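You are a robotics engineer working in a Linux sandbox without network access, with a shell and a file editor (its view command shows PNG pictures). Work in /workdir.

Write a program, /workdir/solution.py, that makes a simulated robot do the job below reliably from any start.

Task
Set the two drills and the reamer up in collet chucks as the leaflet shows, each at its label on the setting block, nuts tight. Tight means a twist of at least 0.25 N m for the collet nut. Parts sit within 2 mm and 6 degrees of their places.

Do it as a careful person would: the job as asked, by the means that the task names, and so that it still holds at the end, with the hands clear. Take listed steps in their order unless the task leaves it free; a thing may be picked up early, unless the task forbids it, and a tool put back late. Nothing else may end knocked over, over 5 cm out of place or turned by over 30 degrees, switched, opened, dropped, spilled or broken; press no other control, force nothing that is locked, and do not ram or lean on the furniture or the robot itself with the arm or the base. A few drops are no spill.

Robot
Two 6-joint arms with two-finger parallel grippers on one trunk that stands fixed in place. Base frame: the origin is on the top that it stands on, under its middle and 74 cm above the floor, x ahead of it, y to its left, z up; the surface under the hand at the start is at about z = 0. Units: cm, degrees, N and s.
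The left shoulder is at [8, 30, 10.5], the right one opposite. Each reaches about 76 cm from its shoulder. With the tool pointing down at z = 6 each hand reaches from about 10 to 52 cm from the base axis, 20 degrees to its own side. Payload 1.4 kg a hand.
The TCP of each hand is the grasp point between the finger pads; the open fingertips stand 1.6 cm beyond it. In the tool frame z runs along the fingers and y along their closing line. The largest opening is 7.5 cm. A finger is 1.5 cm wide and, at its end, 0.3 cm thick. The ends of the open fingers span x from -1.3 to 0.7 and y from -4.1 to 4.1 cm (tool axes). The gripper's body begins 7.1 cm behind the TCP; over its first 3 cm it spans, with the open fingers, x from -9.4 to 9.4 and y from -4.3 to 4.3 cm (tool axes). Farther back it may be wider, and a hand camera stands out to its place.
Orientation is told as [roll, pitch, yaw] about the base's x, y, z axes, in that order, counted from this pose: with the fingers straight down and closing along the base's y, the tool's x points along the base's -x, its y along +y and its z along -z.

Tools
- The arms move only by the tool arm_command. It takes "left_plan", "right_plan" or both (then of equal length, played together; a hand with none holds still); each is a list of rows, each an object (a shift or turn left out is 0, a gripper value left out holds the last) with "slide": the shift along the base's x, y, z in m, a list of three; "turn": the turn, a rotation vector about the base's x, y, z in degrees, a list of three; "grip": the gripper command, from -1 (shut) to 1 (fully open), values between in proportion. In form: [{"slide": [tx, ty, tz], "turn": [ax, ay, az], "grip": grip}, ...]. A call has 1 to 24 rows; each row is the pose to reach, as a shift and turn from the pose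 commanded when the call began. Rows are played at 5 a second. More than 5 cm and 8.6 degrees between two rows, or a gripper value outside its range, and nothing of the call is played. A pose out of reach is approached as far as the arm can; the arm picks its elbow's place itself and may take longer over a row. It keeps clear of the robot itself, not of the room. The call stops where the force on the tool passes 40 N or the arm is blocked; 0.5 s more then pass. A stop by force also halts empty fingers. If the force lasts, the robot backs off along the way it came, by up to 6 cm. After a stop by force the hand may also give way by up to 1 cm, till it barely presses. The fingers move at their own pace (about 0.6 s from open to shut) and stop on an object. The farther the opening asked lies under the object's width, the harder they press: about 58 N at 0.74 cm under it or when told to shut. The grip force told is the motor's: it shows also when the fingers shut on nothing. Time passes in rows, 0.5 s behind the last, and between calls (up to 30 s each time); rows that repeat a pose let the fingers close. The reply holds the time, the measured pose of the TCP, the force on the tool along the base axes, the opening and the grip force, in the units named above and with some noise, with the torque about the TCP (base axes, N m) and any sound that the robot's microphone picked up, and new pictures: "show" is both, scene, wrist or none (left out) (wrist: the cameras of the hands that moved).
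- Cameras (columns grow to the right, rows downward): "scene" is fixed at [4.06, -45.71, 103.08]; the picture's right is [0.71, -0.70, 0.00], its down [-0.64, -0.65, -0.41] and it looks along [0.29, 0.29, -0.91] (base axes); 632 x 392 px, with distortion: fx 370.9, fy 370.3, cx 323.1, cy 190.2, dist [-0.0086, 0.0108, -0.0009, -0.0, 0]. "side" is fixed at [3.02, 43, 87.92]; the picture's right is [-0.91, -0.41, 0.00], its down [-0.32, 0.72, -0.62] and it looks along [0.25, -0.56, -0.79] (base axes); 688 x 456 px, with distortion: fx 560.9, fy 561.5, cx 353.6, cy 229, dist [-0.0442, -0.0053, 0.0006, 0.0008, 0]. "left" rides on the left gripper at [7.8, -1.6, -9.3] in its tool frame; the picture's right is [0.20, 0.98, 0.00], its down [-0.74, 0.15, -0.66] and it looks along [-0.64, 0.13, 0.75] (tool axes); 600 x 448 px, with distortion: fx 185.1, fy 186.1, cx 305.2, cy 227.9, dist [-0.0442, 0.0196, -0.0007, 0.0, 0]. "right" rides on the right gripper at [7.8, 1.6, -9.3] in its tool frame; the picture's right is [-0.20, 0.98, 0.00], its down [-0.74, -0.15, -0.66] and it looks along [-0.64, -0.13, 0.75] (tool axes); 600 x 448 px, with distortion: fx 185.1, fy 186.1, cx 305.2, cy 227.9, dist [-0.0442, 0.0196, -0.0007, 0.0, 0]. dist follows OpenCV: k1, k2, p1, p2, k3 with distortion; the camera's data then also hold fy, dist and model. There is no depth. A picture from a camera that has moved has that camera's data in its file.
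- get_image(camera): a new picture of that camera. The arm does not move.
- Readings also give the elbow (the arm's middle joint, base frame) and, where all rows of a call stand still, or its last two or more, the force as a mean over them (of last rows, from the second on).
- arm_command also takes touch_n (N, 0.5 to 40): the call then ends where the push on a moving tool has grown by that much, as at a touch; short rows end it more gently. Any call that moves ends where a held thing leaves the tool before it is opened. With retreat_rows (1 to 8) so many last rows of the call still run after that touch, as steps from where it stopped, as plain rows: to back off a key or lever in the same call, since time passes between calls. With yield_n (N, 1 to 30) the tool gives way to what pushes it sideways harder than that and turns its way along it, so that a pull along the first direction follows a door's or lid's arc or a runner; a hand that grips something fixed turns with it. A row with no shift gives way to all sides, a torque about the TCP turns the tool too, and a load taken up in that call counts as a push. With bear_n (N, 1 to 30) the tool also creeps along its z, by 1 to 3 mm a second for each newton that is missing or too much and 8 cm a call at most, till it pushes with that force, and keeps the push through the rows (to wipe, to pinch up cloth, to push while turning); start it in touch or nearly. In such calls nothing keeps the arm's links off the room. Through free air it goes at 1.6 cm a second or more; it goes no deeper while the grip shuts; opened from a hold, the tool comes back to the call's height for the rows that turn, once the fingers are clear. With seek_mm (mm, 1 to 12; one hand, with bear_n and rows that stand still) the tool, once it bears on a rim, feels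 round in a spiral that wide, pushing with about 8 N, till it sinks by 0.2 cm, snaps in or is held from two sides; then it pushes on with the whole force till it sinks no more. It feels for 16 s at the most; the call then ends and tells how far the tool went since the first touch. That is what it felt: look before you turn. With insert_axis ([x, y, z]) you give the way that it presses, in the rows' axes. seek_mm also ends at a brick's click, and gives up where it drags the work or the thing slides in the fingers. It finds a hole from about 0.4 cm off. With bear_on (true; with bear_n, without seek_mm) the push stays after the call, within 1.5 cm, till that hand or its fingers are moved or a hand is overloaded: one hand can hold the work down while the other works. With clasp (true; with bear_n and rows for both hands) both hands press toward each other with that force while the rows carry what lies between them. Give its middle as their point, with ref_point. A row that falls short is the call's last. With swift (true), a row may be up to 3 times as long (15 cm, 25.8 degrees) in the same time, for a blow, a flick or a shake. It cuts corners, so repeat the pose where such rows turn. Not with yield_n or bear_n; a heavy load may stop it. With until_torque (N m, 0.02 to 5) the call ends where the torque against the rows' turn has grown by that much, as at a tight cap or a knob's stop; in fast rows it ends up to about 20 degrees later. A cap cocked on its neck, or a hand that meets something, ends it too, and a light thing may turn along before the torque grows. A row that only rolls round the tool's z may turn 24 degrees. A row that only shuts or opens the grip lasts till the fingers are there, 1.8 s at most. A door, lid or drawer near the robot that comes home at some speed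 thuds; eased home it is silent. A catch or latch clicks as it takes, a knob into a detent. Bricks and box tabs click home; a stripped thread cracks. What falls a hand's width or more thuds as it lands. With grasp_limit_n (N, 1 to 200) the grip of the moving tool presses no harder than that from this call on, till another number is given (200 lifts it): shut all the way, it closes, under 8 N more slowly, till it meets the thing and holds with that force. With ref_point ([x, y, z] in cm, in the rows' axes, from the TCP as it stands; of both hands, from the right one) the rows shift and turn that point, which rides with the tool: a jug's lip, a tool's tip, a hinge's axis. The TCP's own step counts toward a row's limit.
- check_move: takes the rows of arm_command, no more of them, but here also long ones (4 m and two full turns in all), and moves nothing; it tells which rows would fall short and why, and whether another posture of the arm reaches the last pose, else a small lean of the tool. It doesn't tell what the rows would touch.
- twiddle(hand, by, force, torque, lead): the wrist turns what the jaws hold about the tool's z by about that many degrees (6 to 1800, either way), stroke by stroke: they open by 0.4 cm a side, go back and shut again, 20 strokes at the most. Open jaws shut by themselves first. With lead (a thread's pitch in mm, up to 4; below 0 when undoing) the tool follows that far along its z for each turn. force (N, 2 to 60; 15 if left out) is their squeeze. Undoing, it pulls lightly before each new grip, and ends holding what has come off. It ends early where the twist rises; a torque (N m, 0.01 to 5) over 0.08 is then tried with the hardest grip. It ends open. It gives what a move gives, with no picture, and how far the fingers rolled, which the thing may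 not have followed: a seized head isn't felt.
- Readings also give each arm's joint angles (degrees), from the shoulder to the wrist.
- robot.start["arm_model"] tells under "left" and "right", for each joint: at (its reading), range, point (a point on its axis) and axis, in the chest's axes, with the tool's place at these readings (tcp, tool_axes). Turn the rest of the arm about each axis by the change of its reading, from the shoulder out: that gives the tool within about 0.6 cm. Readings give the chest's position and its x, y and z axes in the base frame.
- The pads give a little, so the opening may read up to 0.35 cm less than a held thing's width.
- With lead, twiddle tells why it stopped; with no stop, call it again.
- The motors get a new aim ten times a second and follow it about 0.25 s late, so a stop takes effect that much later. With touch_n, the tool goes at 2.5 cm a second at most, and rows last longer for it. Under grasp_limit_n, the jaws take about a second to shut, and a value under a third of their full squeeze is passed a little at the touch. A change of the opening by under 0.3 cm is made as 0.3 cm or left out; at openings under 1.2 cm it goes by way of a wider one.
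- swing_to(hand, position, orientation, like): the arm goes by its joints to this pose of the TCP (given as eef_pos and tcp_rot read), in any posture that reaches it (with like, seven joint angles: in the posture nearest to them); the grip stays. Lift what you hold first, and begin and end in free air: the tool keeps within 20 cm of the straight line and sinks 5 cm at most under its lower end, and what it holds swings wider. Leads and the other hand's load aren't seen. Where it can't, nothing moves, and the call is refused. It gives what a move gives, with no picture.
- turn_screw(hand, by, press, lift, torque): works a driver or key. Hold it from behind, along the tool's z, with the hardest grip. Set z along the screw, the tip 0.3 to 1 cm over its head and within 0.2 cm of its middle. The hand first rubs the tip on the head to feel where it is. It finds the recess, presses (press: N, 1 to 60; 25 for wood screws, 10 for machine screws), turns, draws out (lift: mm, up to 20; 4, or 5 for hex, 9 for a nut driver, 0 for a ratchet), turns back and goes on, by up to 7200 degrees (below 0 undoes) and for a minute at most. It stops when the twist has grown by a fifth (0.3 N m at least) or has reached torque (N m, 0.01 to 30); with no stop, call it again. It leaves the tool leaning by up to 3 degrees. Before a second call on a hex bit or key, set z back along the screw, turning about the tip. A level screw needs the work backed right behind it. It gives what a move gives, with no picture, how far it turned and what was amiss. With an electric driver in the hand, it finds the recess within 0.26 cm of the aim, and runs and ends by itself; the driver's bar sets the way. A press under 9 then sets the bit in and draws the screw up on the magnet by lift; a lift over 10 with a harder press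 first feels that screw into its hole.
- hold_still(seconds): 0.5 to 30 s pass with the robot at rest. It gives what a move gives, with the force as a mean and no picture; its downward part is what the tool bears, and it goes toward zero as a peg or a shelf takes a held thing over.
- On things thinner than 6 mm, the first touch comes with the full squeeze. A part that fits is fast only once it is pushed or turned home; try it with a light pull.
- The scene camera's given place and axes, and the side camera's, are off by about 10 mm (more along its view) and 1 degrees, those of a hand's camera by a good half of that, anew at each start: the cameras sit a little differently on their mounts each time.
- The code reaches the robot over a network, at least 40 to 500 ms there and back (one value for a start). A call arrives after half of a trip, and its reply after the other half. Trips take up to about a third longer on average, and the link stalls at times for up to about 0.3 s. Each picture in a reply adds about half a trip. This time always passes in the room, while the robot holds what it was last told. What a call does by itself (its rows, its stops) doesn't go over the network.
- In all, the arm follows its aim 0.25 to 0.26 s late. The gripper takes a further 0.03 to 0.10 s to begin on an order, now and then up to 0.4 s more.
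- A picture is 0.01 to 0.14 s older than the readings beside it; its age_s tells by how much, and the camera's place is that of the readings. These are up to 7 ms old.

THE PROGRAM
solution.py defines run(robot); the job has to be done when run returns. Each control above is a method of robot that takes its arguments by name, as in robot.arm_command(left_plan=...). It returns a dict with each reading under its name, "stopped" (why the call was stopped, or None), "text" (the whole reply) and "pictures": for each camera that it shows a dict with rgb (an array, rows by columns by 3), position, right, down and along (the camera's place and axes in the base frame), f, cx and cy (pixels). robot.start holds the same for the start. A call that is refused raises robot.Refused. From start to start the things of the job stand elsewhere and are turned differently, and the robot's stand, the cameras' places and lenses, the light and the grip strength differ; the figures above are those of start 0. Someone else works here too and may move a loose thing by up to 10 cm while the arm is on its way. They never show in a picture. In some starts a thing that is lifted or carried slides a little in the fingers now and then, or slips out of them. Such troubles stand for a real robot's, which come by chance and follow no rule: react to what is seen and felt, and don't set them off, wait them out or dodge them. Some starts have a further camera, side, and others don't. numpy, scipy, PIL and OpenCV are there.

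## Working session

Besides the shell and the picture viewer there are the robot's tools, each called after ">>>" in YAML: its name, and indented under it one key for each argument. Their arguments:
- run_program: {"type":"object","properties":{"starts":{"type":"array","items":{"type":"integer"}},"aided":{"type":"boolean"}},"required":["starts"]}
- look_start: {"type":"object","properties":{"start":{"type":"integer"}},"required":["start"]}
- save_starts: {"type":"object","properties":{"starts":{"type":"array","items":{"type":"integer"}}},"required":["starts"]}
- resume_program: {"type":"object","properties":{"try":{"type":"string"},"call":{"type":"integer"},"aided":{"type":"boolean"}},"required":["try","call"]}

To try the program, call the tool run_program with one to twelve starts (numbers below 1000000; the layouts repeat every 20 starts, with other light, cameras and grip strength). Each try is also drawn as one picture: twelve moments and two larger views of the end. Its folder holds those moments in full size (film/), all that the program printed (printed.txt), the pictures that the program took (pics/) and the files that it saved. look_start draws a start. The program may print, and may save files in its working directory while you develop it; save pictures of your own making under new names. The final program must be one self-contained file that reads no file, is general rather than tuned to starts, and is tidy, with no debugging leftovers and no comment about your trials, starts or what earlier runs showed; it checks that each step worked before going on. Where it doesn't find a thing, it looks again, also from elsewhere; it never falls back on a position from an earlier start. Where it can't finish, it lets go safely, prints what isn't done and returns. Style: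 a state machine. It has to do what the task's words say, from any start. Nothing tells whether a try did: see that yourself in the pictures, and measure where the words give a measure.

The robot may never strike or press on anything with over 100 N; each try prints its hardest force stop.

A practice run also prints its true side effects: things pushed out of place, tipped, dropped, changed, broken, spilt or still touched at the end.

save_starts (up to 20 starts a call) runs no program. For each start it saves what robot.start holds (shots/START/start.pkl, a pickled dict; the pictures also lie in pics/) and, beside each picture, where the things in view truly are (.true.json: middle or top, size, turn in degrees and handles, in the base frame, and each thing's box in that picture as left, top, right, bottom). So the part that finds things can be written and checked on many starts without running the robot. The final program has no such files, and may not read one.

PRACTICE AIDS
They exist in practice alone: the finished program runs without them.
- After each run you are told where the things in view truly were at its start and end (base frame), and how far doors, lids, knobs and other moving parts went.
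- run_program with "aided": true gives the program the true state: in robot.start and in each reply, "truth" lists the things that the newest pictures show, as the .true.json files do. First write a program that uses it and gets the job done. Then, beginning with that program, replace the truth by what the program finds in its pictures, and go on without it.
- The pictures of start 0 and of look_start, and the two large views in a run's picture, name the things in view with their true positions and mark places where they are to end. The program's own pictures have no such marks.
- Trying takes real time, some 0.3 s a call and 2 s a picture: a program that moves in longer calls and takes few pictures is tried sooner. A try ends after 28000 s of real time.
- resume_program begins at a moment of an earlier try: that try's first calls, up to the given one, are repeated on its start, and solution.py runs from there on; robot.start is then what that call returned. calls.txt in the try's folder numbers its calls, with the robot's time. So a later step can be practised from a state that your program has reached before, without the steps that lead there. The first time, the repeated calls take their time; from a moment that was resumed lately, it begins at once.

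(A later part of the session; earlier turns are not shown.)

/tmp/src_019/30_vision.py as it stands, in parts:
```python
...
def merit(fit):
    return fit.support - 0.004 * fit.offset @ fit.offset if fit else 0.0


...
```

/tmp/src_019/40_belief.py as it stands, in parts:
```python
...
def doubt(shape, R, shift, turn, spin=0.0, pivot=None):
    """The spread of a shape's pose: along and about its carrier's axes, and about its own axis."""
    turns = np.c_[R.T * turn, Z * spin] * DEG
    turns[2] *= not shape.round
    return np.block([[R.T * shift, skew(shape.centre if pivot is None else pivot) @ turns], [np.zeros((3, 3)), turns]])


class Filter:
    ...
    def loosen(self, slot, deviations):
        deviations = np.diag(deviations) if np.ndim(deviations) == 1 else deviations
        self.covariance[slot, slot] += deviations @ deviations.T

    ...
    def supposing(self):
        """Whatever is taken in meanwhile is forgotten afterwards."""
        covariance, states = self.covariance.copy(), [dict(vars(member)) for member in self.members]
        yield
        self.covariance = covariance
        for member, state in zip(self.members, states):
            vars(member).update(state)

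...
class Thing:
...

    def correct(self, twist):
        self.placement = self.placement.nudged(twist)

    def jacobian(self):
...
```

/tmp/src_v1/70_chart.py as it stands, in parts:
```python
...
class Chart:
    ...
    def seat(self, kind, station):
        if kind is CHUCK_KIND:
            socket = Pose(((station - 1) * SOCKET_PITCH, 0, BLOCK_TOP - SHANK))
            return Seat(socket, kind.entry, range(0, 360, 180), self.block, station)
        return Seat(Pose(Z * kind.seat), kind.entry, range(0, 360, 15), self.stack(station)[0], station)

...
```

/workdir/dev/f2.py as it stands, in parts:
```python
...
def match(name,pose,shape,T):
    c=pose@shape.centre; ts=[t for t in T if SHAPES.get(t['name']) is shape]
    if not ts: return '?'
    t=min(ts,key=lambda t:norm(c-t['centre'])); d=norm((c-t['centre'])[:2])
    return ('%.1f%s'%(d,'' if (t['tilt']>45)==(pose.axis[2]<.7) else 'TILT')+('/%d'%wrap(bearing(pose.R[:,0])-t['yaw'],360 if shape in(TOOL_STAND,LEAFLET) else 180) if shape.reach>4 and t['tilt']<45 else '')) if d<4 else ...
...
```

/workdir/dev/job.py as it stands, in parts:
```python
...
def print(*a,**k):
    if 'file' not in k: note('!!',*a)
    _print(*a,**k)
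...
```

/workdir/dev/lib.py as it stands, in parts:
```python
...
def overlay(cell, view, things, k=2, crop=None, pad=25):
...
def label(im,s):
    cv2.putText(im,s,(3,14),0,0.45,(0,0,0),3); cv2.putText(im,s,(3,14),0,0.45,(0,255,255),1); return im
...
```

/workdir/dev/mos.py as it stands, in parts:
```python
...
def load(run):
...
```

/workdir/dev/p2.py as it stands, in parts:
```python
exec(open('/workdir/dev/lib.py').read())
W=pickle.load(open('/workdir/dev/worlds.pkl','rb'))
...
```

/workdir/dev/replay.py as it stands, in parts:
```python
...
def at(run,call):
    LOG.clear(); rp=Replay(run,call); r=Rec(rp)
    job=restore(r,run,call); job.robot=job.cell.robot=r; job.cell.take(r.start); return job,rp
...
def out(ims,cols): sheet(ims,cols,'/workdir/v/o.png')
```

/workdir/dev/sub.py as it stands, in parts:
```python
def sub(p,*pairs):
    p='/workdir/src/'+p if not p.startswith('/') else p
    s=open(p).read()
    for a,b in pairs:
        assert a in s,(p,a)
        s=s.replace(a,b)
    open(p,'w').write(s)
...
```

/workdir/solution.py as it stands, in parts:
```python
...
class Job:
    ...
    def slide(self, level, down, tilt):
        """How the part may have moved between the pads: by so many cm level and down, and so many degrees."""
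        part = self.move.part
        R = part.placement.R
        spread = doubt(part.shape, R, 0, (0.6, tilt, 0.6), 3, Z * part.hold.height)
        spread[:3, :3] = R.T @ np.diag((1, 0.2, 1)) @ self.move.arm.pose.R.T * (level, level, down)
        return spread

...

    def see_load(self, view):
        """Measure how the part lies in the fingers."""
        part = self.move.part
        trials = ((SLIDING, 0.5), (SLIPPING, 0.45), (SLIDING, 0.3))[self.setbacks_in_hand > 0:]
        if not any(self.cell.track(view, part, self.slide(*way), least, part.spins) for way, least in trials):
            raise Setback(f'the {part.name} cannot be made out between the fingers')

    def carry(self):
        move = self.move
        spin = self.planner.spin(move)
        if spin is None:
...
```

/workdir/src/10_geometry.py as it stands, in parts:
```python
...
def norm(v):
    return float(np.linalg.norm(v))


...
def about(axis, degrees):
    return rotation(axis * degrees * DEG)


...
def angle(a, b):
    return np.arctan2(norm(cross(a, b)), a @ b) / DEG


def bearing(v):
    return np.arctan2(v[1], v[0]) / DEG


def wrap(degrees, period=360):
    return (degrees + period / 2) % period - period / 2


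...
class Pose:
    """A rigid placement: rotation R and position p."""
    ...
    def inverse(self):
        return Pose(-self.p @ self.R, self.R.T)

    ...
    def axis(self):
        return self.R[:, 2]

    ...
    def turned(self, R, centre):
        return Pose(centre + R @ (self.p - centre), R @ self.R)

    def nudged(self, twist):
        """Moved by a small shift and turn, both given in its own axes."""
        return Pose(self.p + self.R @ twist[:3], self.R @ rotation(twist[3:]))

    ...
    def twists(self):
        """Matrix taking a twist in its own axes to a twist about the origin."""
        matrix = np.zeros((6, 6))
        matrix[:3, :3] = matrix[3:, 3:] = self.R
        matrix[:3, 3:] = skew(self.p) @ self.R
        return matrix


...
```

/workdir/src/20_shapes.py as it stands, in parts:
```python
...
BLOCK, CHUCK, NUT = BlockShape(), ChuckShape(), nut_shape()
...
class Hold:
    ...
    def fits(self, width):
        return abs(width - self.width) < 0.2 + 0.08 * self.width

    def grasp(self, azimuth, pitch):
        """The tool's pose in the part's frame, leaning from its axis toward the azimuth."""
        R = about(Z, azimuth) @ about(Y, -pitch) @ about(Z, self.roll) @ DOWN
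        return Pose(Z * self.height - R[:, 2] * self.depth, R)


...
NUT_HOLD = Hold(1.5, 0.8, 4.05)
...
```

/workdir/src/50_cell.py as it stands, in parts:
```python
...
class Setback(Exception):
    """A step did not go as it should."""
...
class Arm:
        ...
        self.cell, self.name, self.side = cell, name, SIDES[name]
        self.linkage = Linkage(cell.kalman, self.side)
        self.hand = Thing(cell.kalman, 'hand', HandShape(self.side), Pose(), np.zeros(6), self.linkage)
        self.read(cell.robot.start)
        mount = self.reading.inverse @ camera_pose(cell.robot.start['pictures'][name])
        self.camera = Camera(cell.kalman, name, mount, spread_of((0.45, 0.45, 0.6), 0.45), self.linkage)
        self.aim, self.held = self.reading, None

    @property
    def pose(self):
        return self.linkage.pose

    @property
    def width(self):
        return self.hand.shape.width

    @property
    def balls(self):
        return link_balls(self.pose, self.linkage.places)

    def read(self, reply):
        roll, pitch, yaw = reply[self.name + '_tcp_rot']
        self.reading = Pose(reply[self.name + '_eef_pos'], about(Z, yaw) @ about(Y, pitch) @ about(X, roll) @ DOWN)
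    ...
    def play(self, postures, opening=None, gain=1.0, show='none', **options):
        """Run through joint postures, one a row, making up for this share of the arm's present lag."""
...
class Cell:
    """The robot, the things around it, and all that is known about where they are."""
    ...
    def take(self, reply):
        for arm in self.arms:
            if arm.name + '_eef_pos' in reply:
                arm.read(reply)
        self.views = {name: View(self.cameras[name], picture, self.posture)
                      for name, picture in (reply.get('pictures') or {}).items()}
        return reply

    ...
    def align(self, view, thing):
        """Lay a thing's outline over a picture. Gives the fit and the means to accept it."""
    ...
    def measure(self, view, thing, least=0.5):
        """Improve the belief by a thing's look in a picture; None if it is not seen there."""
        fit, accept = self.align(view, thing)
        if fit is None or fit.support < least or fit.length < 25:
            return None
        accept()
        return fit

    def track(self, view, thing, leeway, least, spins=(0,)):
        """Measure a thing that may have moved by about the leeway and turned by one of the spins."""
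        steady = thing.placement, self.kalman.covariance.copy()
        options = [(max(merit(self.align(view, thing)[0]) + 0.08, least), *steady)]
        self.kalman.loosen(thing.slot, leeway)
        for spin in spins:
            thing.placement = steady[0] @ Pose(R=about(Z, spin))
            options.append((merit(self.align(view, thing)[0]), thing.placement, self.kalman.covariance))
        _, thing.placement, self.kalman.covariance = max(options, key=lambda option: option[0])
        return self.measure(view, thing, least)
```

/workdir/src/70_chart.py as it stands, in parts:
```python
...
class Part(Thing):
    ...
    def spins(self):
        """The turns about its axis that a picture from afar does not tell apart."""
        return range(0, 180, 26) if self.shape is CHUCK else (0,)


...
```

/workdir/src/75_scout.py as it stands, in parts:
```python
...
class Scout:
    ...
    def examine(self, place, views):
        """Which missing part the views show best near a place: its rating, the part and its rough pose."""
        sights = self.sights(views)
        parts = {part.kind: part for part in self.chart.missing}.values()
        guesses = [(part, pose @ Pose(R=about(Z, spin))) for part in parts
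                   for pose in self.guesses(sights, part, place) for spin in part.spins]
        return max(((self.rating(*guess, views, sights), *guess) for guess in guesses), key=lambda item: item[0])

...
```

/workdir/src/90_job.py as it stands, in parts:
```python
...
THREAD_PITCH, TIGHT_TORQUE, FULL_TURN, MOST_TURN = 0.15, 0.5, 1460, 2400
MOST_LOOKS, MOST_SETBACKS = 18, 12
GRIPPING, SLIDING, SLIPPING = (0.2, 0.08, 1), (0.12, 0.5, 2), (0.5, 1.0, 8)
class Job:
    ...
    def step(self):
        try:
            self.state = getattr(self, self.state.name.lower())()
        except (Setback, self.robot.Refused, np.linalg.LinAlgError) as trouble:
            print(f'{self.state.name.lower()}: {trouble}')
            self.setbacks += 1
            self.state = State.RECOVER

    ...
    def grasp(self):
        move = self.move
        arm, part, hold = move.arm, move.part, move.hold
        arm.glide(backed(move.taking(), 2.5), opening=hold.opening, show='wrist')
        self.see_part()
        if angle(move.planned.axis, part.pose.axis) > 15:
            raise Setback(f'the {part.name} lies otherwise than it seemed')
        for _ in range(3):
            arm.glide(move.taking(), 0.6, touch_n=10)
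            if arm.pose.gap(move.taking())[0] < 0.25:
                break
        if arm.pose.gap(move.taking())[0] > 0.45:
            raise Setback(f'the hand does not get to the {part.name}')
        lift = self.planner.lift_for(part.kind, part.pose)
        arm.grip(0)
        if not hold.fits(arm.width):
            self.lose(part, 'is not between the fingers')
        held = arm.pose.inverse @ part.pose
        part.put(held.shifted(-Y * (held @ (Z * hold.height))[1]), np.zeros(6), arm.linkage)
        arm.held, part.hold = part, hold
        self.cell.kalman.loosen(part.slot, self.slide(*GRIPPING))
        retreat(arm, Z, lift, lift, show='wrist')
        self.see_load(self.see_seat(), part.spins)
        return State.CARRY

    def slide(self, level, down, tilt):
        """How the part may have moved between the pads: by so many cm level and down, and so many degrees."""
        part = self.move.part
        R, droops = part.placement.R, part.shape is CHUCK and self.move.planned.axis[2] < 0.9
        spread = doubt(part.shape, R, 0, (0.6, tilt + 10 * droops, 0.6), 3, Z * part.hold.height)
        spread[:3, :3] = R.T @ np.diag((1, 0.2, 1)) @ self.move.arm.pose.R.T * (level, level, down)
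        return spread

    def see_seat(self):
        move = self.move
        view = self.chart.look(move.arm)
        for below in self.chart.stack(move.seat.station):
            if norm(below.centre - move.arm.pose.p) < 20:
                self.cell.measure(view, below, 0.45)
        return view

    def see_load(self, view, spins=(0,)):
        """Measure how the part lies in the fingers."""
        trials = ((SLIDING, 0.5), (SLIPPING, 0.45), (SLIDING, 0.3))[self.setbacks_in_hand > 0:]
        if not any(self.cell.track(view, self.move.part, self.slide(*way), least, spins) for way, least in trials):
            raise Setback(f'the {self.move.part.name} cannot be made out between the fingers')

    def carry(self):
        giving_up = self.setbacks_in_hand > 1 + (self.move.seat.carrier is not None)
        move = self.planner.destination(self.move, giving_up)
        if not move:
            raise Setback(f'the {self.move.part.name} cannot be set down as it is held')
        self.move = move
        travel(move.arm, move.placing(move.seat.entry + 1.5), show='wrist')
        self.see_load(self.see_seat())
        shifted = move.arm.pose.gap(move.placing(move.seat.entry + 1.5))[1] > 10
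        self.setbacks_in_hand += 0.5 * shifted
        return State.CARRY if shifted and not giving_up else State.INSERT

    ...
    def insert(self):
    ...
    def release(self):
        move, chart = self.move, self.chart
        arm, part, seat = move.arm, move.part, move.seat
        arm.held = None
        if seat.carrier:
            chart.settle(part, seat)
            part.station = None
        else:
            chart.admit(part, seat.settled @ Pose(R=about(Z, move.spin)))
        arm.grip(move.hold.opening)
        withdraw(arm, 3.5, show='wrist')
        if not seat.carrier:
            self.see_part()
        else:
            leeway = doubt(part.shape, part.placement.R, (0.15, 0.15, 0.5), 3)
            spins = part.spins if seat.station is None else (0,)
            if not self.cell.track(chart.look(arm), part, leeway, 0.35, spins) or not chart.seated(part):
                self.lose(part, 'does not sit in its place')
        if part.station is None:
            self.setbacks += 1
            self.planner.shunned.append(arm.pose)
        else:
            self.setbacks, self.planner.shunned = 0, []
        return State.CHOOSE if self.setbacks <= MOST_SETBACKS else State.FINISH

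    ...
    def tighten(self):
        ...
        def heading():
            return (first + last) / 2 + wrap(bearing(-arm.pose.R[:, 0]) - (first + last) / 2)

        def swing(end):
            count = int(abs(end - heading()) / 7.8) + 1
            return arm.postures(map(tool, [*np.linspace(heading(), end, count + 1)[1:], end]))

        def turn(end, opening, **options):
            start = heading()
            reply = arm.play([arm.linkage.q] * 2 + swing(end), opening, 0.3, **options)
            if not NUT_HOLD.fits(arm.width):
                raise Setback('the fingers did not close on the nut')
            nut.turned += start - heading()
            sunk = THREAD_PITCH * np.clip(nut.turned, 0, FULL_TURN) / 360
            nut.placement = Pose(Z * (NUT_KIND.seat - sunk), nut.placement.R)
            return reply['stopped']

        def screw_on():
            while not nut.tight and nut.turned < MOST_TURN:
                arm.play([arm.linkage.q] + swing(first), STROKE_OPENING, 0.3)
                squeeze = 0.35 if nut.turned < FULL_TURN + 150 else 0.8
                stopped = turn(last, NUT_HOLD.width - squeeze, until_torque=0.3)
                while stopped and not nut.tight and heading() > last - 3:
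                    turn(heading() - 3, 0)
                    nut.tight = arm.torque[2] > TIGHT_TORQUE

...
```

View /workdir/v/o.png

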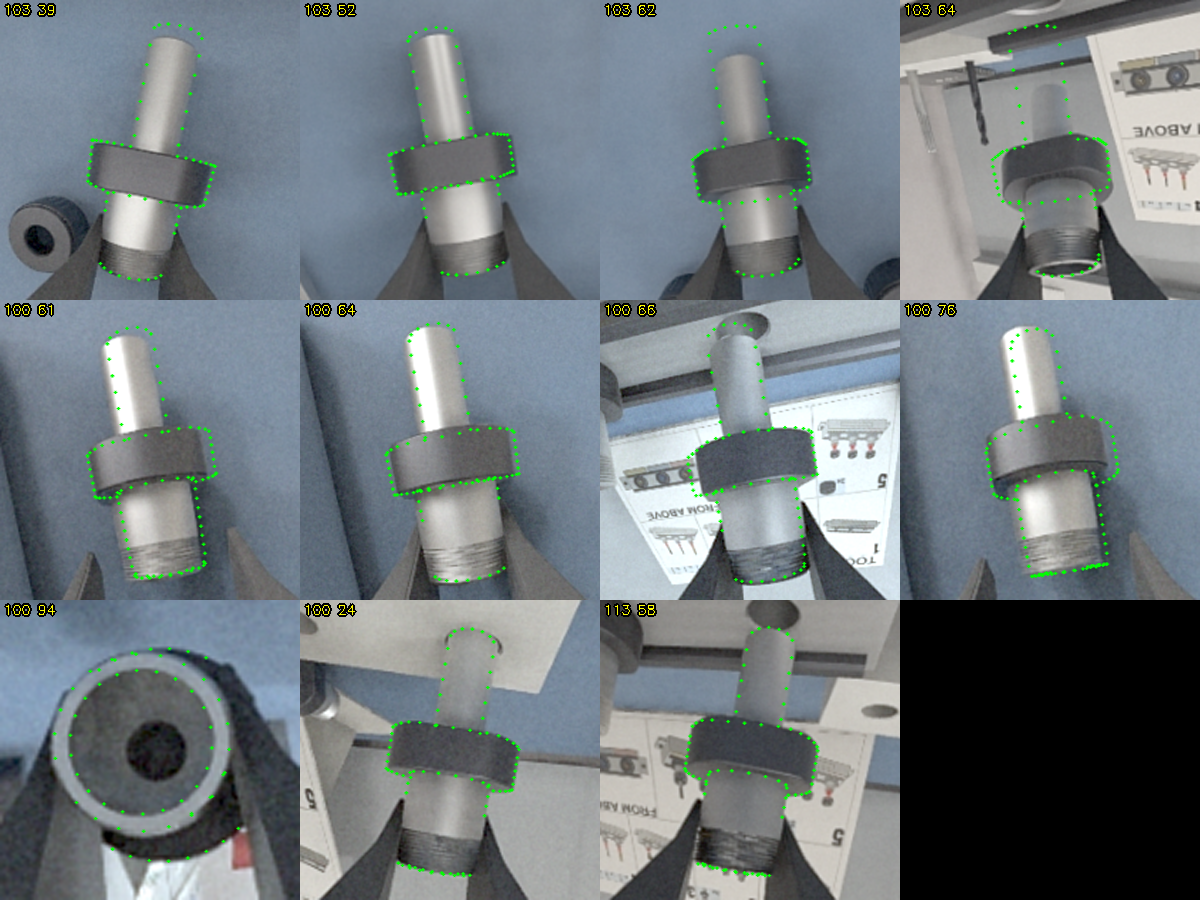

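```bash
cd /workdir && cp -r src /tmp/src_020b && cat > /tmp/e.py <<'EOF'
import sys; sys.path.insert(0,'/workdir/dev')
from sub import *
sub('src/40_belief.py',
('''    def correct(self, twist):
        self.placement = self.placement.nudged(twist)
''','''    def change(self, step):
        """Move the belief by a pose given in its own axes; the doubt keeps its directions."""
        matrix, covariance = step.inverse.twists(), self.kalman.covariance
        covariance[self.slot] = matrix @ covariance[self.slot]
        covariance[:, self.slot] = covariance[:, self.slot] @ matrix.T
        self.placement = self.placement @ step

    def correct(self, twist):
        self.placement = self.placement.nudged(twist)
'''))
s=open('src/50_cell.py').read()
i=s.index('    def track(')
s=s[:i]+'''    def track(self, view, thing, leeway, least, steps=(Pose(),)):
        """Measure a thing that may have made one of the steps and moved by about the leeway."""
        def allow(step):
            self.kalman.loosen(thing.slot, leeway)
            thing.change(step)

        def rating(step):
            with self.kalman.supposing():
                allow(step)
                return merit(self.align(view, thing)[0])

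        ratings = [rating(step) for step in steps]
        if max(ratings) > max(merit(self.align(view, thing)[0]) + 0.08, least):
            allow(steps[np.argmax(ratings)])
        return self.measure(view, thing, least)


'''
open('src/50_cell.py','w').write(s)
sub('src/70_chart.py',
('''        return range(0, 180, 26) if self.shape is CHUCK else (0,)''','''        return [Pose(R=about(Z, spin)) for spin in range(0, 180 if self.shape is CHUCK else 1, 26)]'''))
sub('src/75_scout.py',("(part, pose @ Pose(R=about(Z, spin)))","(part, pose @ spin)"))
sub('src/90_job.py',
("spins = part.spins if seat.station is None else (0,)","spins = part.spins[:None if seat.station is None else 1]"),
("self.see_load(self.see_seat(), part.spins)","self.see_load(self.see_seat())"),
('''        R, droops = part.placement.R, part.shape is CHUCK and self.move.planned.axis[2] < 0.9
        spread = doubt(part.shape, R, 0, (0.6, tilt + 10 * droops, 0.6), 3, Z * part.hold.height)
''','''        R = part.placement.R
        spread = doubt(part.shape, R, 0, (0.6, tilt + 4 * self.move.droops, 0.6), 3, Z * part.hold.height)
'''),
('''    def see_load(self, view, spins=(0,)):
        """Measure how the part lies in the fingers."""
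        trials = ((SLIDING, 0.5), (SLIPPING, 0.45), (SLIDING, 0.3))[self.setbacks_in_hand > 0:]
        if not any(self.cell.track(view, self.move.part, self.slide(*way), least, spins) for way, least in trials):
            raise Setback(f'the {self.move.part.name} cannot be made out between the fingers')
''','''    def see_load(self, view):
        """Measure how the part lies in the fingers."""
        part = self.move.part
        pivots = [Pose().turned(about(part.placement.R[1], degrees), Z * part.hold.height)
                  for degrees in (range(-30, 31, 10) if self.move.droops else (0,))]
        steps = [pivot @ spin for pivot in pivots for spin in part.spins]
        trials = ((SLIDING, 0.5), (SLIPPING, 0.45), (SLIDING, 0.3))[self.setbacks_in_hand > 0:]
        if not any(self.cell.track(view, part, self.slide(*way), least, steps) for way, least in trials):
            raise Setback(f'the {part.name} cannot be made out between the fingers')
'''))
sub('src/80_plans.py',
('''    @property
    def outdated(self):''','''    @property
    def droops(self):
        """Whether the part's weight may swing it between the pads."""
        return self.part.shape is CHUCK and self.planned.axis[2] < 0.9

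    @property
    def outdated(self):'''))
EOF
python3 /tmp/e.py && for r in 100 103 107 113 115; do grep -n 'plan.*chuck' runs/020_start$r/notes.txt | cut -c1-170; done; grep 'plan.*chuck.*tilt [5-9][0-9]\.' runs/019_start105/notes.txt runs/018*/notes.txt | cut -c1-180
```

```text
runs/019_start105/notes.txt:[13]    plan right chuck [22.52  4.61  1.98] yaw -94.4 tilt 90.3 true-est [-0.92  0.29  0.12] yaw 85.0 tilt 90 -> None pitch -75 tilt 33
runs/019_start105/notes.txt:[90]    plan right chuck [41.07 -5.56  2.27] yaw -167.0 tilt 89.0 true-est [-0.67  0.16  0.13] yaw 10.0 tilt 90 -> None pitch -90 tilt 1
runs/019_start105/notes.txt:[100]    plan right chuck [ 38.04 -13.89   2.23] yaw 0.3 tilt 90.0 true-est [-0.34 -0.01  0.17] yaw -180.0 tilt 90 -> None pitch 53 tilt 37Traceback (most recent call last):
  File "/tmp/e.py", line 3, in <module>
    sub('src/40_belief.py',
    ~~~^^^^^^^^^^^^^^^^^^^^
    ('''    def correct(self, twist):
    ^^^^^^^^^^^^^^^^^^^^^^^^^^^^^^^^^
    ...<9 lines>...
            self.placement = self.placement.nudged(twist)
            ^^^^^^^^^^^^^^^^^^^^^^^^^^^^^^^^^^^^^^^^^^^^^
    '''))
    ^^^^^
  File "/workdir/dev/sub.py", line 3, in sub
    s=open(p).read()
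      ~~~~^^^
FileNotFoundError: [Errno 2] No such file or directory: '/workdir/src/src/40_belief.py'
```

```bash
cd /workdir && cat dev/sub.py && sed -i "s#sub('src/#sub('#" /tmp/e.py && python3 /tmp/e.py && for r in 100 103 107 113 115; do echo $r; grep 'plan.*chuck' runs/020_start$r/notes.txt | cut -c1-170; done
```

```text
def sub(p,*pairs):
    p='/workdir/src/'+p if not p.startswith('/') else p
    s=open(p).read()
    for a,b in pairs:
        assert a in s,(p,a)
        s=s.replace(a,b)
    open(p,'w').write(s)
def between(p,a,b,new):
    p='/workdir/src/'+p if not p.startswith('/') else p
    s=open(p).read(); i=s.index(a); j=s.index(b,i+1) if b else len(s)
    open(p,'w').write(s[:i]+new+s[j:])
100
[19]    plan left chuck [45.86 18.33  5.12] yaw 120.0 tilt 0.0 true-est [ 0.24  0.27 -0.02] yaw -111.0 tilt 0 -> 2 pitch 53 tilt 53
[29]    plan left chuck [30.32 26.19  2.23] yaw -45.6 tilt 91.2 true-est [ 0.68  0.41 -0.13] yaw -46.0 tilt 90 -> 2 pitch 75 tilt 34
[45]    plan right chuck [37.21 -7.06  2.26] yaw 31.6 tilt 70.5 true-est [0.29 0.26 0.14] yaw 38.0 tilt 70 -> None pitch -75 tilt 15
[57]    plan right chuck [ 41.6  -13.9    2.18] yaw -4.3 tilt 91.1 true-est [ 0.2  -0.2   0.22] yaw -1.0 tilt 90 -> None pitch 53 tilt 38
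[59]    plan right chuck [ 41.61 -14.04   2.15] yaw 179.9 tilt 96.1 true-est [ 0.19 -0.06  0.25] yaw -1.0 tilt 90 -> 1 pitch 60 tilt 36
[73]    plan right chuck [ 42.3  -17.54   1.86] yaw -176.6 tilt 89.4 true-est [0.2  0.14 0.54] yaw 0.0 tilt 90 -> None pitch 53 tilt 36
[74]    plan right chuck [ 42.24 -17.57   2.33] yaw -0.2 tilt 91.8 true-est [0.26 0.17 0.07] yaw 0.0 tilt 90 -> 1 pitch 53 tilt 39
[83]    plan right chuck [ 41.88 -17.56   2.09] yaw -130.3 tilt 90.9 true-est [0.22 0.16 0.31] yaw 1.0 tilt 90 -> None pitch -50 tilt 41
[85]    plan right chuck [ 41.78 -16.7    2.15] yaw 4.5 tilt 89.2 true-est [ 0.32 -0.7   0.25] yaw 1.0 tilt 90 -> None pitch 53 tilt 36
[87]    plan right chuck [ 41.85 -17.71   2.2 ] yaw 176.5 tilt 88.8 true-est [0.25 0.31 0.2 ] yaw 1.0 tilt 90 -> 0 pitch 45 tilt 44
[88]    plan right chuck [ 41.76 -17.68   2.4 ] yaw 175.9 tilt 91.0 true-est [ 0.34  0.28 -0.  ] yaw 1.0 tilt 90 -> None pitch -50 tilt 41
103
[20]    plan left chuck [25.14  2.78  2.01] yaw -97.1 tilt 90.6 true-est [-0.14  0.22  0.09] yaw -96.0 tilt 90 -> 1 pitch 75 tilt 22
[22]    plan right chuck [25.16  2.84  2.03] yaw 82.8 tilt 93.9 true-est [-0.16  0.16  0.07] yaw -96.0 tilt 90 -> None pitch 75 tilt 35
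[26]    plan right chuck [25.04  2.79  2.3 ] yaw 76.6 tilt 91.4 true-est [-0.04  0.21 -0.2 ] yaw -96.0 tilt 90 -> None pitch -50 tilt 44
[29]    plan left chuck [25.36  2.7   2.11] yaw -96.7 tilt 90.1 true-est [-0.36  0.3  -0.01] yaw -96.0 tilt 90 -> 1 pitch 75 tilt 21
[44]    plan right chuck [22.43 -1.88  2.19] yaw 90.0 tilt 92.5 true-est [ 0.07 -0.02 -0.09] yaw 91.0 tilt 90 -> 2 pitch 75 tilt 17
[57]    plan right chuck [21.97 -2.15  2.45] yaw 71.9 tilt 94.3 true-est [ 0.33  0.15 -0.35] yaw -134.0 tilt 90 -> None pitch 75 tilt 19
[83]    plan right chuck [ 46.55 -11.45   4.5 ] yaw -9.0 tilt 0.0 true-est [0.05 0.25 0.  ] yaw 88.0 tilt 0 -> 1 pitch 15 tilt 15
[84]    plan right chuck [ 46.33 -11.39   4.48] yaw 87.7 tilt 0.2 true-est [0.27 0.19 0.02] yaw 88.0 tilt 0 -> 1 pitch 15 tilt 15
[95]    plan right chuck [32.45 18.4   4.5 ] yaw 51.0 tilt 0.0 true-est [-0.15  0.2   0.  ] yaw 149.0 tilt 0 -> 0 pitch 35 tilt 35
[96]    plan right chuck [32.28 18.58  4.48] yaw 149.7 tilt 2.0 true-est [0.02 0.02 0.02] yaw 149.0 tilt 0 -> 0 pitch 35 tilt 34
[109]    plan right chuck [ 31.41 -37.94   6.85] yaw 99.9 tilt 87.4 true-est [0.49 0.24 0.05] yaw 99.0 tilt 87 -> None pitch -90 tilt 3
[118]    plan right chuck [ 18.07 -46.     1.98] yaw 89.4 tilt 91.3 true-est [0.43 0.2  0.12] yaw 90.0 tilt 90 -> 2 pitch 60 tilt 34
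[120]    plan right chuck [ 17.92 -45.93   1.99] yaw -90.0 tilt 91.2 true-est [0.58 0.13 0.11] yaw 90.0 tilt 90 -> 2 pitch 53 tilt 38
[121]    plan right chuck [ 18.02 -45.87   1.99] yaw -90.9 tilt 90.7 true-est [0.48 0.07 0.11] yaw 90.0 tilt 90 -> 2 pitch 53 tilt 38
107
[48]    plan right chuck [32.85  7.11  2.24] yaw -116.0 tilt 90.8 true-est [-0.15 -0.21  0.16] yaw -116.0 tilt 90 -> 2 pitch 60 tilt 42
[61]    plan right chuck [40.28 -6.6   5.09] yaw -18.2 tilt 0.0 true-est [-0.28 -0.2   0.01] yaw -113.0 tilt 0 -> 1 pitch 15 tilt 15
[62]    plan right chuck [40.29 -6.51  5.07] yaw 66.1 tilt 0.4 true-est [-0.29 -0.29  0.03] yaw -113.0 tilt 0 -> 1 pitch 15 tilt 15
[73]    plan left chuck [38.3 20.2  4.5] yaw -27.0 tilt 0.0 true-est [ 0.3 -0.3  0. ] yaw -51.0 tilt 0 -> 0 pitch 35 tilt 35
[75]    plan left chuck [38.97 20.25  4.51] yaw 130.6 tilt 2.5 true-est [-0.37 -0.35 -0.01] yaw -51.0 tilt 0 -> 0 pitch 35 tilt 33
113
[13]    plan right chuck [39.2  -4.15  5.1 ] yaw 15.0 tilt 0.0 true-est [0.3  0.45 0.  ] yaw -96.0 tilt 0 -> 2 pitch 15 tilt 15
[14]    plan right chuck [39.17 -4.12  5.06] yaw 80.1 tilt 0.4 true-est [0.33 0.42 0.04] yaw -96.0 tilt 0 -> 2 pitch 15 tilt 15
[27]    plan right chuck [35.45  5.35  4.5 ] yaw 42.0 tilt 0.0 true-est [0.15 0.25 0.5 ] yaw -96.0 tilt 5 -> 1 pitch 15 tilt 15
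[28]    plan right chuck [35.81  5.23  4.5 ] yaw 81.9 tilt 3.9 true-est [-0.21  0.37  0.5 ] yaw -96.0 tilt 5 -> 1 pitch 15 tilt 18
[39]    plan left chuck [53.91 10.43  2.  ] yaw 89.9 tilt 90.7 true-est [-0.11  0.77  0.1 ] yaw 90.0 tilt 90 -> None pitch 105 tilt 21
[50]    plan left chuck [41.4  25.87  2.12] yaw 177.2 tilt 90.4 true-est [-0.1   0.33 -0.02] yaw 179.0 tilt 90 -> 0 pitch 53 tilt 37
[51]    plan left chuck [41.39 25.55  2.11] yaw 178.1 tilt 91.7 true-est [-0.09  0.65 -0.01] yaw 179.0 tilt 90 -> 0 pitch 53 tilt 39
115
[19]    plan right chuck [38.  -0.5  4.5] yaw 123.0 tilt 0.0 true-est [-0.2 -0.5  0.5] yaw 22.0 tilt 3 -> 2 pitch 15 tilt 15
[20]    plan right chuck [38.21 -0.09  4.52] yaw -158.6 tilt 3.0 true-est [-0.41 -0.91  0.48] yaw 22.0 tilt 3 -> 2 pitch 15 tilt 16
[32]    plan left chuck [26.6  31.45  4.5 ] yaw 120.0 tilt 0.0 true-est [-0.   -0.55  0.  ] yaw 26.0 tilt 0 -> 1 pitch 35 tilt 35
[34]    plan left chuck [26.67 31.4   4.49] yaw -155.2 tilt 1.2 true-est [-0.07 -0.5   0.01] yaw 26.0 tilt 0 -> 1 pitch 35 tilt 34
[45]    plan left chuck [52.29  9.77  2.26] yaw 76.3 tilt 90.8 true-est [-0.09 -0.67  0.14] yaw 76.0 tilt 90 -> None pitch 105 tilt 21
[54]    plan left chuck [30.43 25.82  2.43] yaw 175.9 tilt 90.4 true-est [ 0.37 -0.82 -0.03] yaw 179.0 tilt 90 -> 0 pitch 53 tilt 37
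```

```bash
cd /workdir && cat > dev/held.py <<'EOF'
# held.py RUN... : in-hand chuck tracking against the truth
exec(open('/workdir/dev/replay.py').read())
import re
FITS=[]
_m=Cell.measure
def _mm(s,v,t,least=0.5):
    f=_m(s,v,t,least)
    if t.shape is CHUCK: FITS.append(f)
    return f
Cell.measure=_mm
def err(job,o):
    part=job.move.part
    ts=[t for t in o.get('truth',[]) if t['name']=='collet chuck']
    if not ts: return 'no truth'
    t=min(ts,key=lambda t:norm(part.centre-t['centre'])); f=FITS[-1] if FITS else None
    return 'tilt %5.1f/%3d dyaw %6.1f dc %s sup %.2f'%(angle(part.pose.axis,Z),t['tilt'],wrap(bearing(part.pose.R[:,0])-t['yaw'],180),np.array(t['centre'])-part.centre,f.support if f else 0)
ims=[]
for run in sys.argv[1:]:
    for line in open('/workdir/runs/%s/notes.txt'%run):
        m=re.match(r'\[(\d+)\] == GRASP',line)
        if not m: continue
        c=int(m[1]); job,rp=at(run,c); part=job.move.part
        if part.shape is not CHUCK: break
        if not job.move.droops and not os.environ.get('ALL'): continue
        t0=time.process_time()
        try: job.state=job.grasp()
        except (Stop,Setback) as e: print(run,c,'--',e); continue
        arm=job.move.arm
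        print(run,rp.i,'pitch %3.0f'%np.degrees(np.arctan2(-job.move.grasp.R[2,0],-job.move.grasp.R[2,2])),'lift',err(job,rp.L[rp.i][2]),'%.1fs'%(time.process_time()-t0))
        def show():
            v=job.cell.views[arm.name]; im=v.image; v.image=(v.image/255)**0.6*200
            ims.append(label(overlay(job.cell,v,[part],k=200,crop=part,pad=15),'%s %d'%(run[-3:],rp.i))); v.image=im
        show()
        while 1:
            rp.i+=1; n,k,o=rp.L[rp.i]
            if 'time' not in o: continue
            job.cell.take(o)
            if o.get('pictures'): break
        if arm.name in job.cell.views and job.move.hold.fits(arm.width):
            try: job.see_load(job.see_seat())
            except Setback as e: print('   ',e)
            print(run,rp.i,'          seat',err(job,o)); show()
out(ims,8)
EOF
time python3 dev/held.py 020_start100 020_start103 020_start107 020_start113 020_start115
```

```text
Traceback (most recent call last):
  File "/workdir/dev/held.py", line 26, in <module>
    try: job.state=job.grasp()
                   ~~~~~~~~~^^
  File "/workdir/src/90_job.py", line 143, in grasp
    self.see_part()
    ~~~~~~~~~~~~~^^
  File "/workdir/src/90_job.py", line 128, in see_part
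    if not self.chart.recognise(self.chart.look(move.arm), move.part):
                                ~~~~~~~~~~~~~~~^^^^^^^^^^
  File "/workdir/src/70_chart.py", line 172, in look
    return self.bearings(self.cell.picture(arm.name))
           ~~~~~~~~~~~~~^^^^^^^^^^^^^^^^^^^^^^^^^^^^^
  File "/workdir/src/70_chart.py", line 164, in bearings
    self.cell.measure(view, arm.hand, 0.55)
    ~~~~~~~~~~~~~~~~~^^^^^^^^^^^^^^^^^^^^^^
  File "/workdir/dev/held.py", line 7, in _mm
    f=_m(s,v,t,least)
  File "/workdir/src/50_cell.py", line 186, in measure
    fit, accept = self.align(view, thing)
                  ~~~~~~~~~~^^^^^^^^^^^^^
  File "/workdir/src/50_cell.py", line 181, in align
    fit = Aligner(view, thing.shape, camera.pose.inverse @ thing.pose, spread, hidden).run()
  File "/workdir/src/30_vision.py", line 199, in run
    edges = self.seen_edges(self.pose)
  File "/workdir/src/30_vision.py", line 122, in seen_edges
    edges = self.shape.outline(pose.local(np.zeros(3)))
  File "/workdir/src/20_shapes.py", line 332, in outline
    rows.append(line(*ends[::int(self.mirror[1])], count, BRIGHTENS, 0))
                ~~~~^^^^^^^^^^^^^^^^^^^^^^^^^^^^^^^^^^^^^^^^^^^^^^^^^^^
TypeError: 'str' object is not callable

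real	0m3.416s
user	0m3.313s
sys	0m0.076s
```

View /workdir/v/o.png

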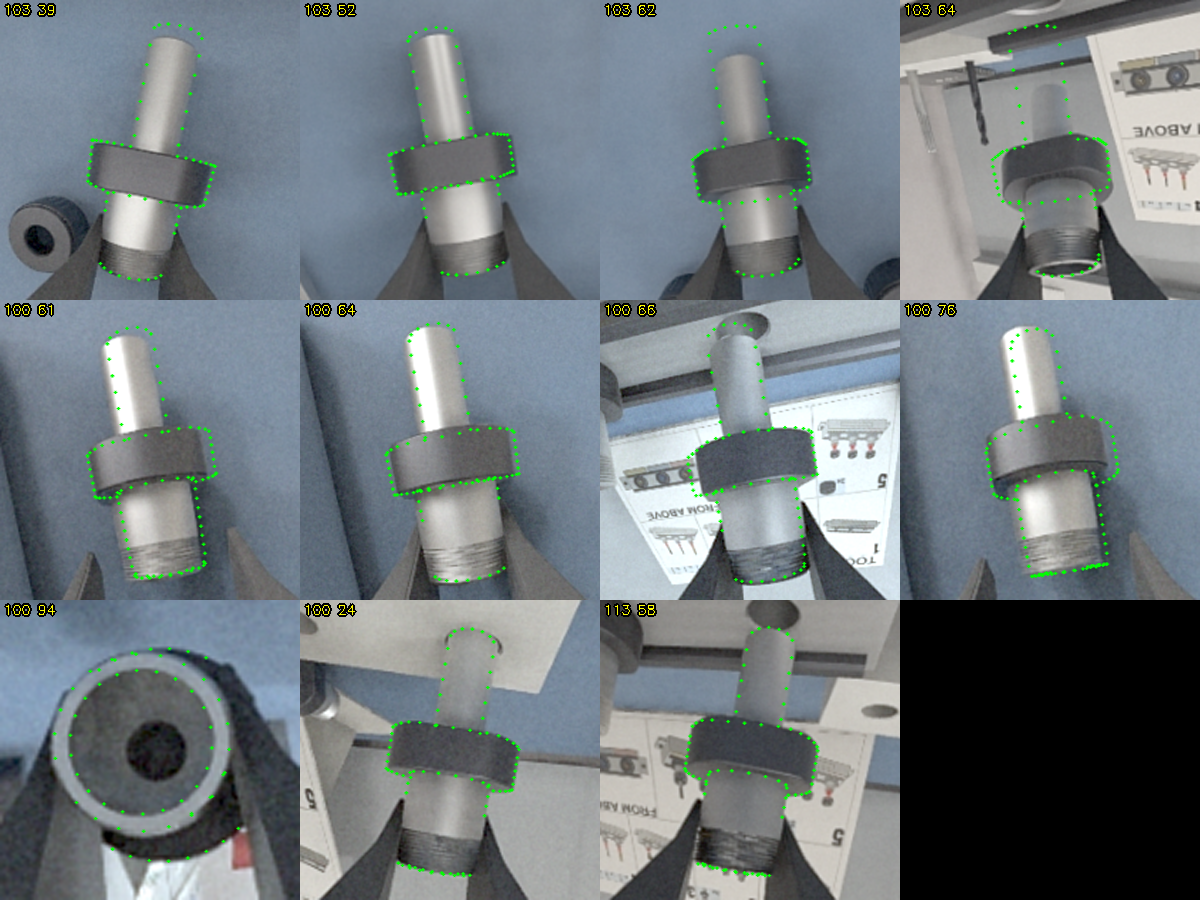

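```bash
cd /workdir && sed -i 's/for line in open/for ln in open/; s/GRASP.,line)/GRASP'"'"',ln)/' dev/held.py && time python3 dev/held.py 020_start100 020_start103 020_start107 020_start113 020_start115
```

```text
[32]    stopped: stopped in row 6 (left hand): the force on the tool changed by as much as was asked; the c
020_start100 36 pitch  75 lift tilt  86.0/ 87 dyaw   -1.4 dc [ 0.13  0.09 -0.25] sup 0.61 1.5s
020_start100 38           seat tilt   1.5/  1 dyaw   -3.1 dc [ 0.27  0.21 -0.18] sup 0.70
020_start100 53 pitch -75 lift tilt  71.5/ 71 dyaw    3.0 dc [0.34 0.32 0.17] sup 0.63 2.2s
020_start100 54           seat tilt  89.0/ 89 dyaw    0.1 dc [ 0.27 -0.03  0.06] sup 0.61
020_start100 60 -- the hand does not get to the chuck
020_start100 79 pitch  53 lift tilt  87.5/ 87 dyaw   13.4 dc [0.27 0.29 0.  ] sup 0.59 1.7s
020_start100 80           seat tilt  90.6/ 90 dyaw   -5.1 dc [ 0.31  0.26 -0.1 ] sup 0.57
020_start100 94 pitch -50 lift tilt  85.1/ 86 dyaw    3.7 dc [ 0.3  -0.05 -0.06] sup 0.72 1.8s
020_start100 96           seat tilt   0.3/  2 dyaw    1.1 dc [0.24 0.32 0.27] sup 0.69
[35]    stopped: stopped in row 6 (left hand): the force on the tool changed by as much as was asked; the c
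[36]    stopped: stopped in row 3 (left hand): the force on the tool changed by as much as was asked; the c
[37]    stopped: stopped in row 3 (left hand): the force on the tool changed by as much as was asked; the c
020_start103 39 pitch  75 lift tilt  81.6/ 82 dyaw  -17.7 dc [-0.11  0.01 -0.13] sup 0.66 1.6s
020_start103 41           seat tilt  81.5/ 81 dyaw  -15.2 dc [-0.1  -0.08 -0.17] sup 0.64
020_start103 52 pitch  75 lift tilt  70.1/ 70 dyaw  -10.1 dc [-0.01  0.2  -0.03] sup 0.63 1.6s
020_start103 54           seat tilt  82.8/ 83 dyaw   -3.2 dc [ 0.31  0.07 -0.01] sup 0.60
020_start103 58 -- the hand does not get to the chuck
020_start103 114 pitch -90 lift tilt  88.8/ 87 dyaw   -0.4 dc [0.39 0.19 0.19] sup 0.72 1.9s
020_start103 115           seat tilt  90.5/ 89 dyaw   -0.6 dc [0.35 0.15 0.13] sup 0.67
020_start103 126 pitch  53 lift tilt  78.4/ 78 dyaw    1.9 dc [ 0.67  0.08 -0.18] sup 0.59 1.6s
020_start103 128           seat tilt   1.5/  1 dyaw    9.1 dc [ 0.6   0.13 -0.13] sup 0.57
020_start107 54 pitch  60 lift tilt  81.6/ 80 dyaw   -0.5 dc [-0.11 -0.35  0.06] sup 0.53 1.7s
020_start107 56           seat tilt   2.0/  1 dyaw   -4.5 dc [-0.5  -0.32  0.05] sup 0.55
020_start113 46 pitch 105 lift tilt  91.0/ 91 dyaw    1.1 dc [-0.06  0.64 -0.09] sup 0.60 1.4s
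020_start113 47           seat tilt  88.8/ 89 dyaw    1.2 dc [-0.    0.27 -0.09] sup 0.58
020_start113 56 pitch  53 lift tilt  89.5/ 87 dyaw   -0.5 dc [-0.13  0.64 -0.18] sup 0.54 1.6s
020_start113 58           seat tilt   0.2/  2 dyaw   22.7 dc [-0.06  0.45 -0.06] sup 0.58
020_start115 50 pitch 105 lift tilt  92.3/ 91 dyaw    0.6 dc [-0.15 -0.57  0.11] sup 0.54 1.6s
020_start115 51           seat tilt  88.7/ 89 dyaw    1.3 dc [ 0.16 -0.9   0.01] sup 0.54
020_start115 59 pitch  53 lift tilt  81.4/ 81 dyaw    3.5 dc [ 0.52 -0.84 -0.18] sup 0.60 1.7s
020_start115 61           seat tilt   2.9/  2 dyaw    3.2 dc [ 0.13 -0.49  0.03] sup 0.48
real	0m45.838s
user	0m45.609s
sys	0m0.745s
```

View /workdir/v/o.png

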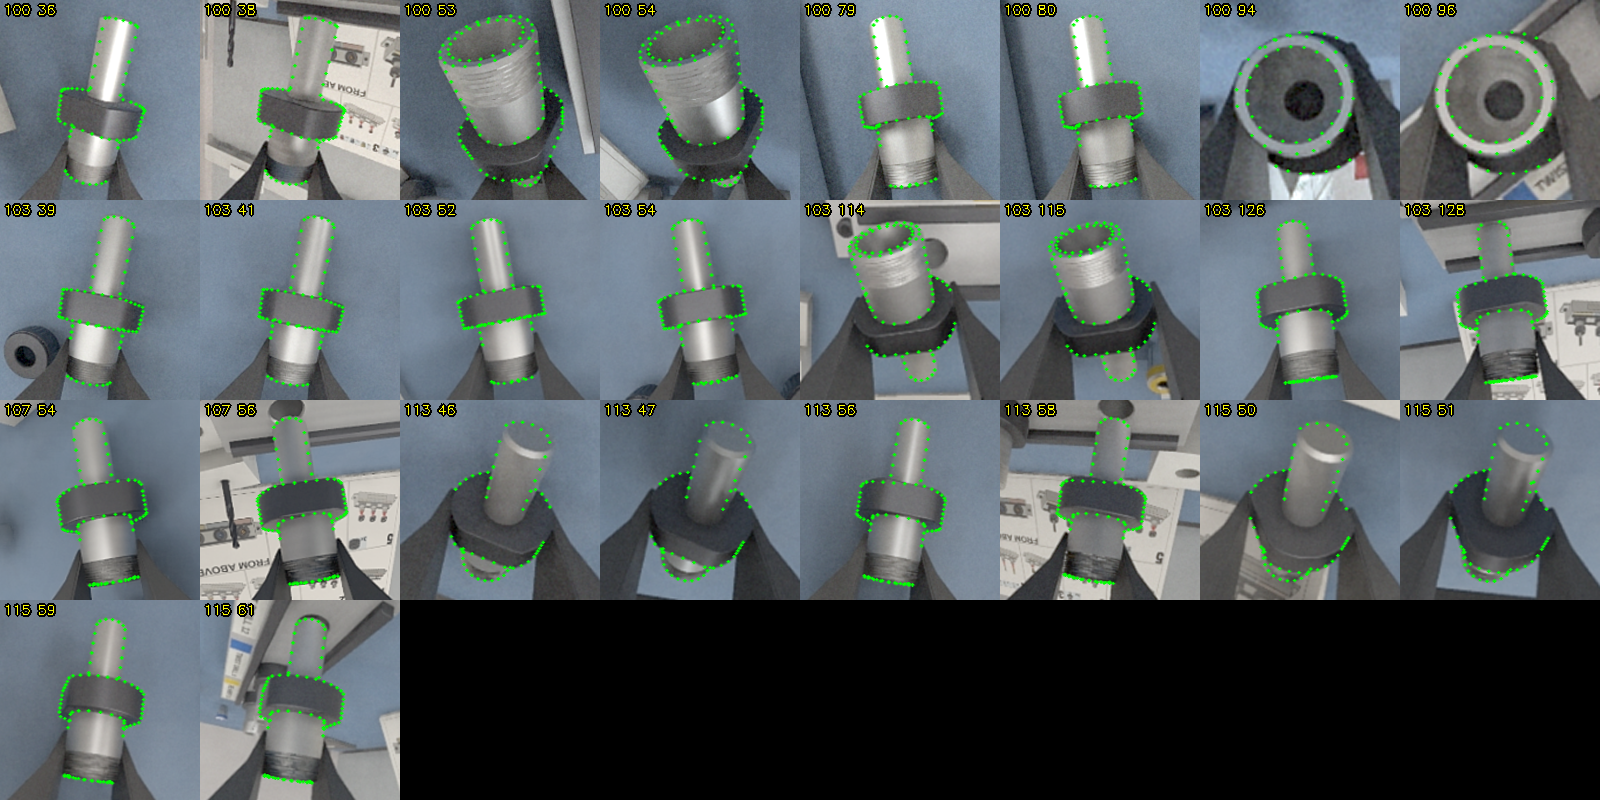

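```bash
cd /workdir && cat > /tmp/t.py <<'EOF'
import pickle,sys,numpy as np
for run in sys.argv[1:]:
    L=pickle.load(open('/workdir/runs/%s/log.pkl'%run,'rb'))
    out=[]
    for i,(n,k,o) in enumerate(L):
        if n=='arm_command' and 'time' in o:
            a='right' if 'right_plan' in k else 'left'
            rows=k[a+'_plan']; g=rows[-1].get('grip')
            if k.get('until_torque'): out.append('%d:%s%.2f/%.0fN/%.2f%s'%(i,a[0],o[a+'_width'],o[a+'_grip_force'],o[a+'_wrist_torque'][2],'S' if o['stopped'] else ''))
            elif g==-1 and out and len(rows)<8 and i>150 and L[i-1][1].get('until_torque',0)+L[i-2][1].get('until_torque',0)+L[i-3][1].get('until_torque',0): out.append('[%d:%.2f/%.0fN/%.2f]'%(i,o[a+'_width'],o[a+'_grip_force'],o[a+'_wrist_torque'][2]))
    print(run,' '.join(out))
EOF
python3 /tmp/t.py 020_start113 020_start115
```

```text
020_start113 153:r4.05/25N/0.03 155:r4.06/25N/0.02 157:r4.08/25N/0.05 159:r4.03/24N/0.02 161:r4.06/24N/0.00 163:r4.10/30N/0.08 165:r4.06/25N/0.04 167:r4.03/25N/0.04 169:r4.06/24N/0.09 171:r4.06/24N/0.05 173:r4.03/25N/0.08 175:r3.67/1N/0.01S [176:0.00/39N/-0.01] 183:r4.08/29N/0.03S [184:4.05/48N/0.23] [185:4.05/49N/0.57] 205:r4.06/25N/0.07 207:r4.08/30N/0.04 209:r4.08/25N/0.04 211:r4.05/25N/0.03 213:r4.06/24N/0.05 215:r4.08/25N/0.04 217:r4.06/24N/0.07 219:r4.05/25N/0.04 221:r4.08/30N/0.00 223:r4.08/30N/0.02 225:r4.05/24N/0.02 227:r4.06/25N/0.01S [228:4.03/49N/0.13] [229:4.03/49N/0.40] [230:4.03/49N/0.42] 249:r4.10/29N/0.04 251:r4.06/24N/0.05 253:r4.08/25N/0.04 255:r4.06/24N/-0.02 257:r4.05/24N/0.02 259:r4.10/30N/0.05 261:r4.05/24N/0.06 263:r4.08/29N/0.06 265:r4.08/25N/0.04 267:r4.06/26N/-0.07S [268:4.05/48N/0.09] [269:4.05/49N/0.28] [270:4.05/48N/0.41]
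020_start115 163:r4.08/30N/0.04 165:r4.02/25N/0.06 167:r4.05/25N/0.06 169:r4.08/31N/0.01 171:r4.05/25N/0.03 173:r4.05/26N/0.02 175:r4.08/25N/0.04 177:r4.08/26N/0.02 179:r4.02/26N/0.08 181:r4.05/25N/0.03 183:r4.08/26N/0.04 185:r4.02/25N/-0.04S [186:3.99/51N/0.05] [187:3.99/50N/0.39] [188:3.99/51N/0.41] 208:r4.08/31N/0.04 210:r4.05/26N/0.06 212:r4.05/25N/0.02 214:r4.08/31N/0.08 216:r4.05/26N/0.05 218:r4.05/26N/0.04 220:r4.08/26N/0.04 222:r4.08/31N/0.01 224:r4.05/26N/0.03 226:r4.05/26N/0.03 228:r4.08/30N/0.03 230:r4.02/29N/0.01S [231:4.02/51N/0.24] [232:4.02/51N/0.41] [233:4.02/51N/0.47] 251:r4.08/26N/0.02 253:r4.08/26N/0.09 255:r4.08/26N/0.02 257:r4.05/26N/0.06 259:r4.08/31N/0.06 261:r4.05/26N/0.04 263:r4.08/30N/0.08 265:r4.05/25N/0.06 267:r4.08/26N/0.04 269:r4.05/30N/0.42 271:r4.05/27N/0.02S [272:4.02/50N/0.10] [273:4.02/50N/0.40] [274:4.02/51N/0.47]
```

```bash
cd /workdir && cat > /tmp/e.py <<'EOF'
import sys; sys.path.insert(0,'/workdir/dev')
from sub import *
sub('90_job.py',
('''        def swing(end):
            count = int(abs(end - heading()) / 7.8) + 1
''','''        def swing(end, step=7.8):
            count = int(abs(end - heading()) / step) + 1
'''),
('''        def turn(end, opening, **options):
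            start = heading()
            reply = arm.play([arm.linkage.q] * 2 + swing(end), opening, 0.3, **options)
            if not NUT_HOLD.fits(arm.width):
                raise Setback('the fingers did not close on the nut')
''','''        def turn(end, opening, step=7.8, **options):
            start = heading()
            reply = arm.play([arm.linkage.q] * 2 + swing(end, step), opening, 0.3, **options)
            if abs(arm.width - NUT_HOLD.width) > 0.25:
                raise Setback('the fingers do not have the nut')
'''),
('''                squeeze = 0.35 if nut.turned < FULL_TURN + 150 else 0.8
                stopped = turn(last, NUT_HOLD.width - squeeze, until_torque=0.3)
''','''                squeeze, step = (0.35, 7.8) if nut.turned < FULL_TURN - 250 else (0.6, 4)
                stopped = turn(last, NUT_HOLD.width - squeeze, step, until_torque=0.3)
'''),
("MOST_LOOKS, MOST_SETBACKS = 18, 12","MOST_LOOKS, MOST_SETBACKS = 18, 20"))
EOF
python3 /tmp/e.py && dev/build.sh job.py "LIMIT=lambda job: last()['time']>3000"
```

```text
(no output)
```

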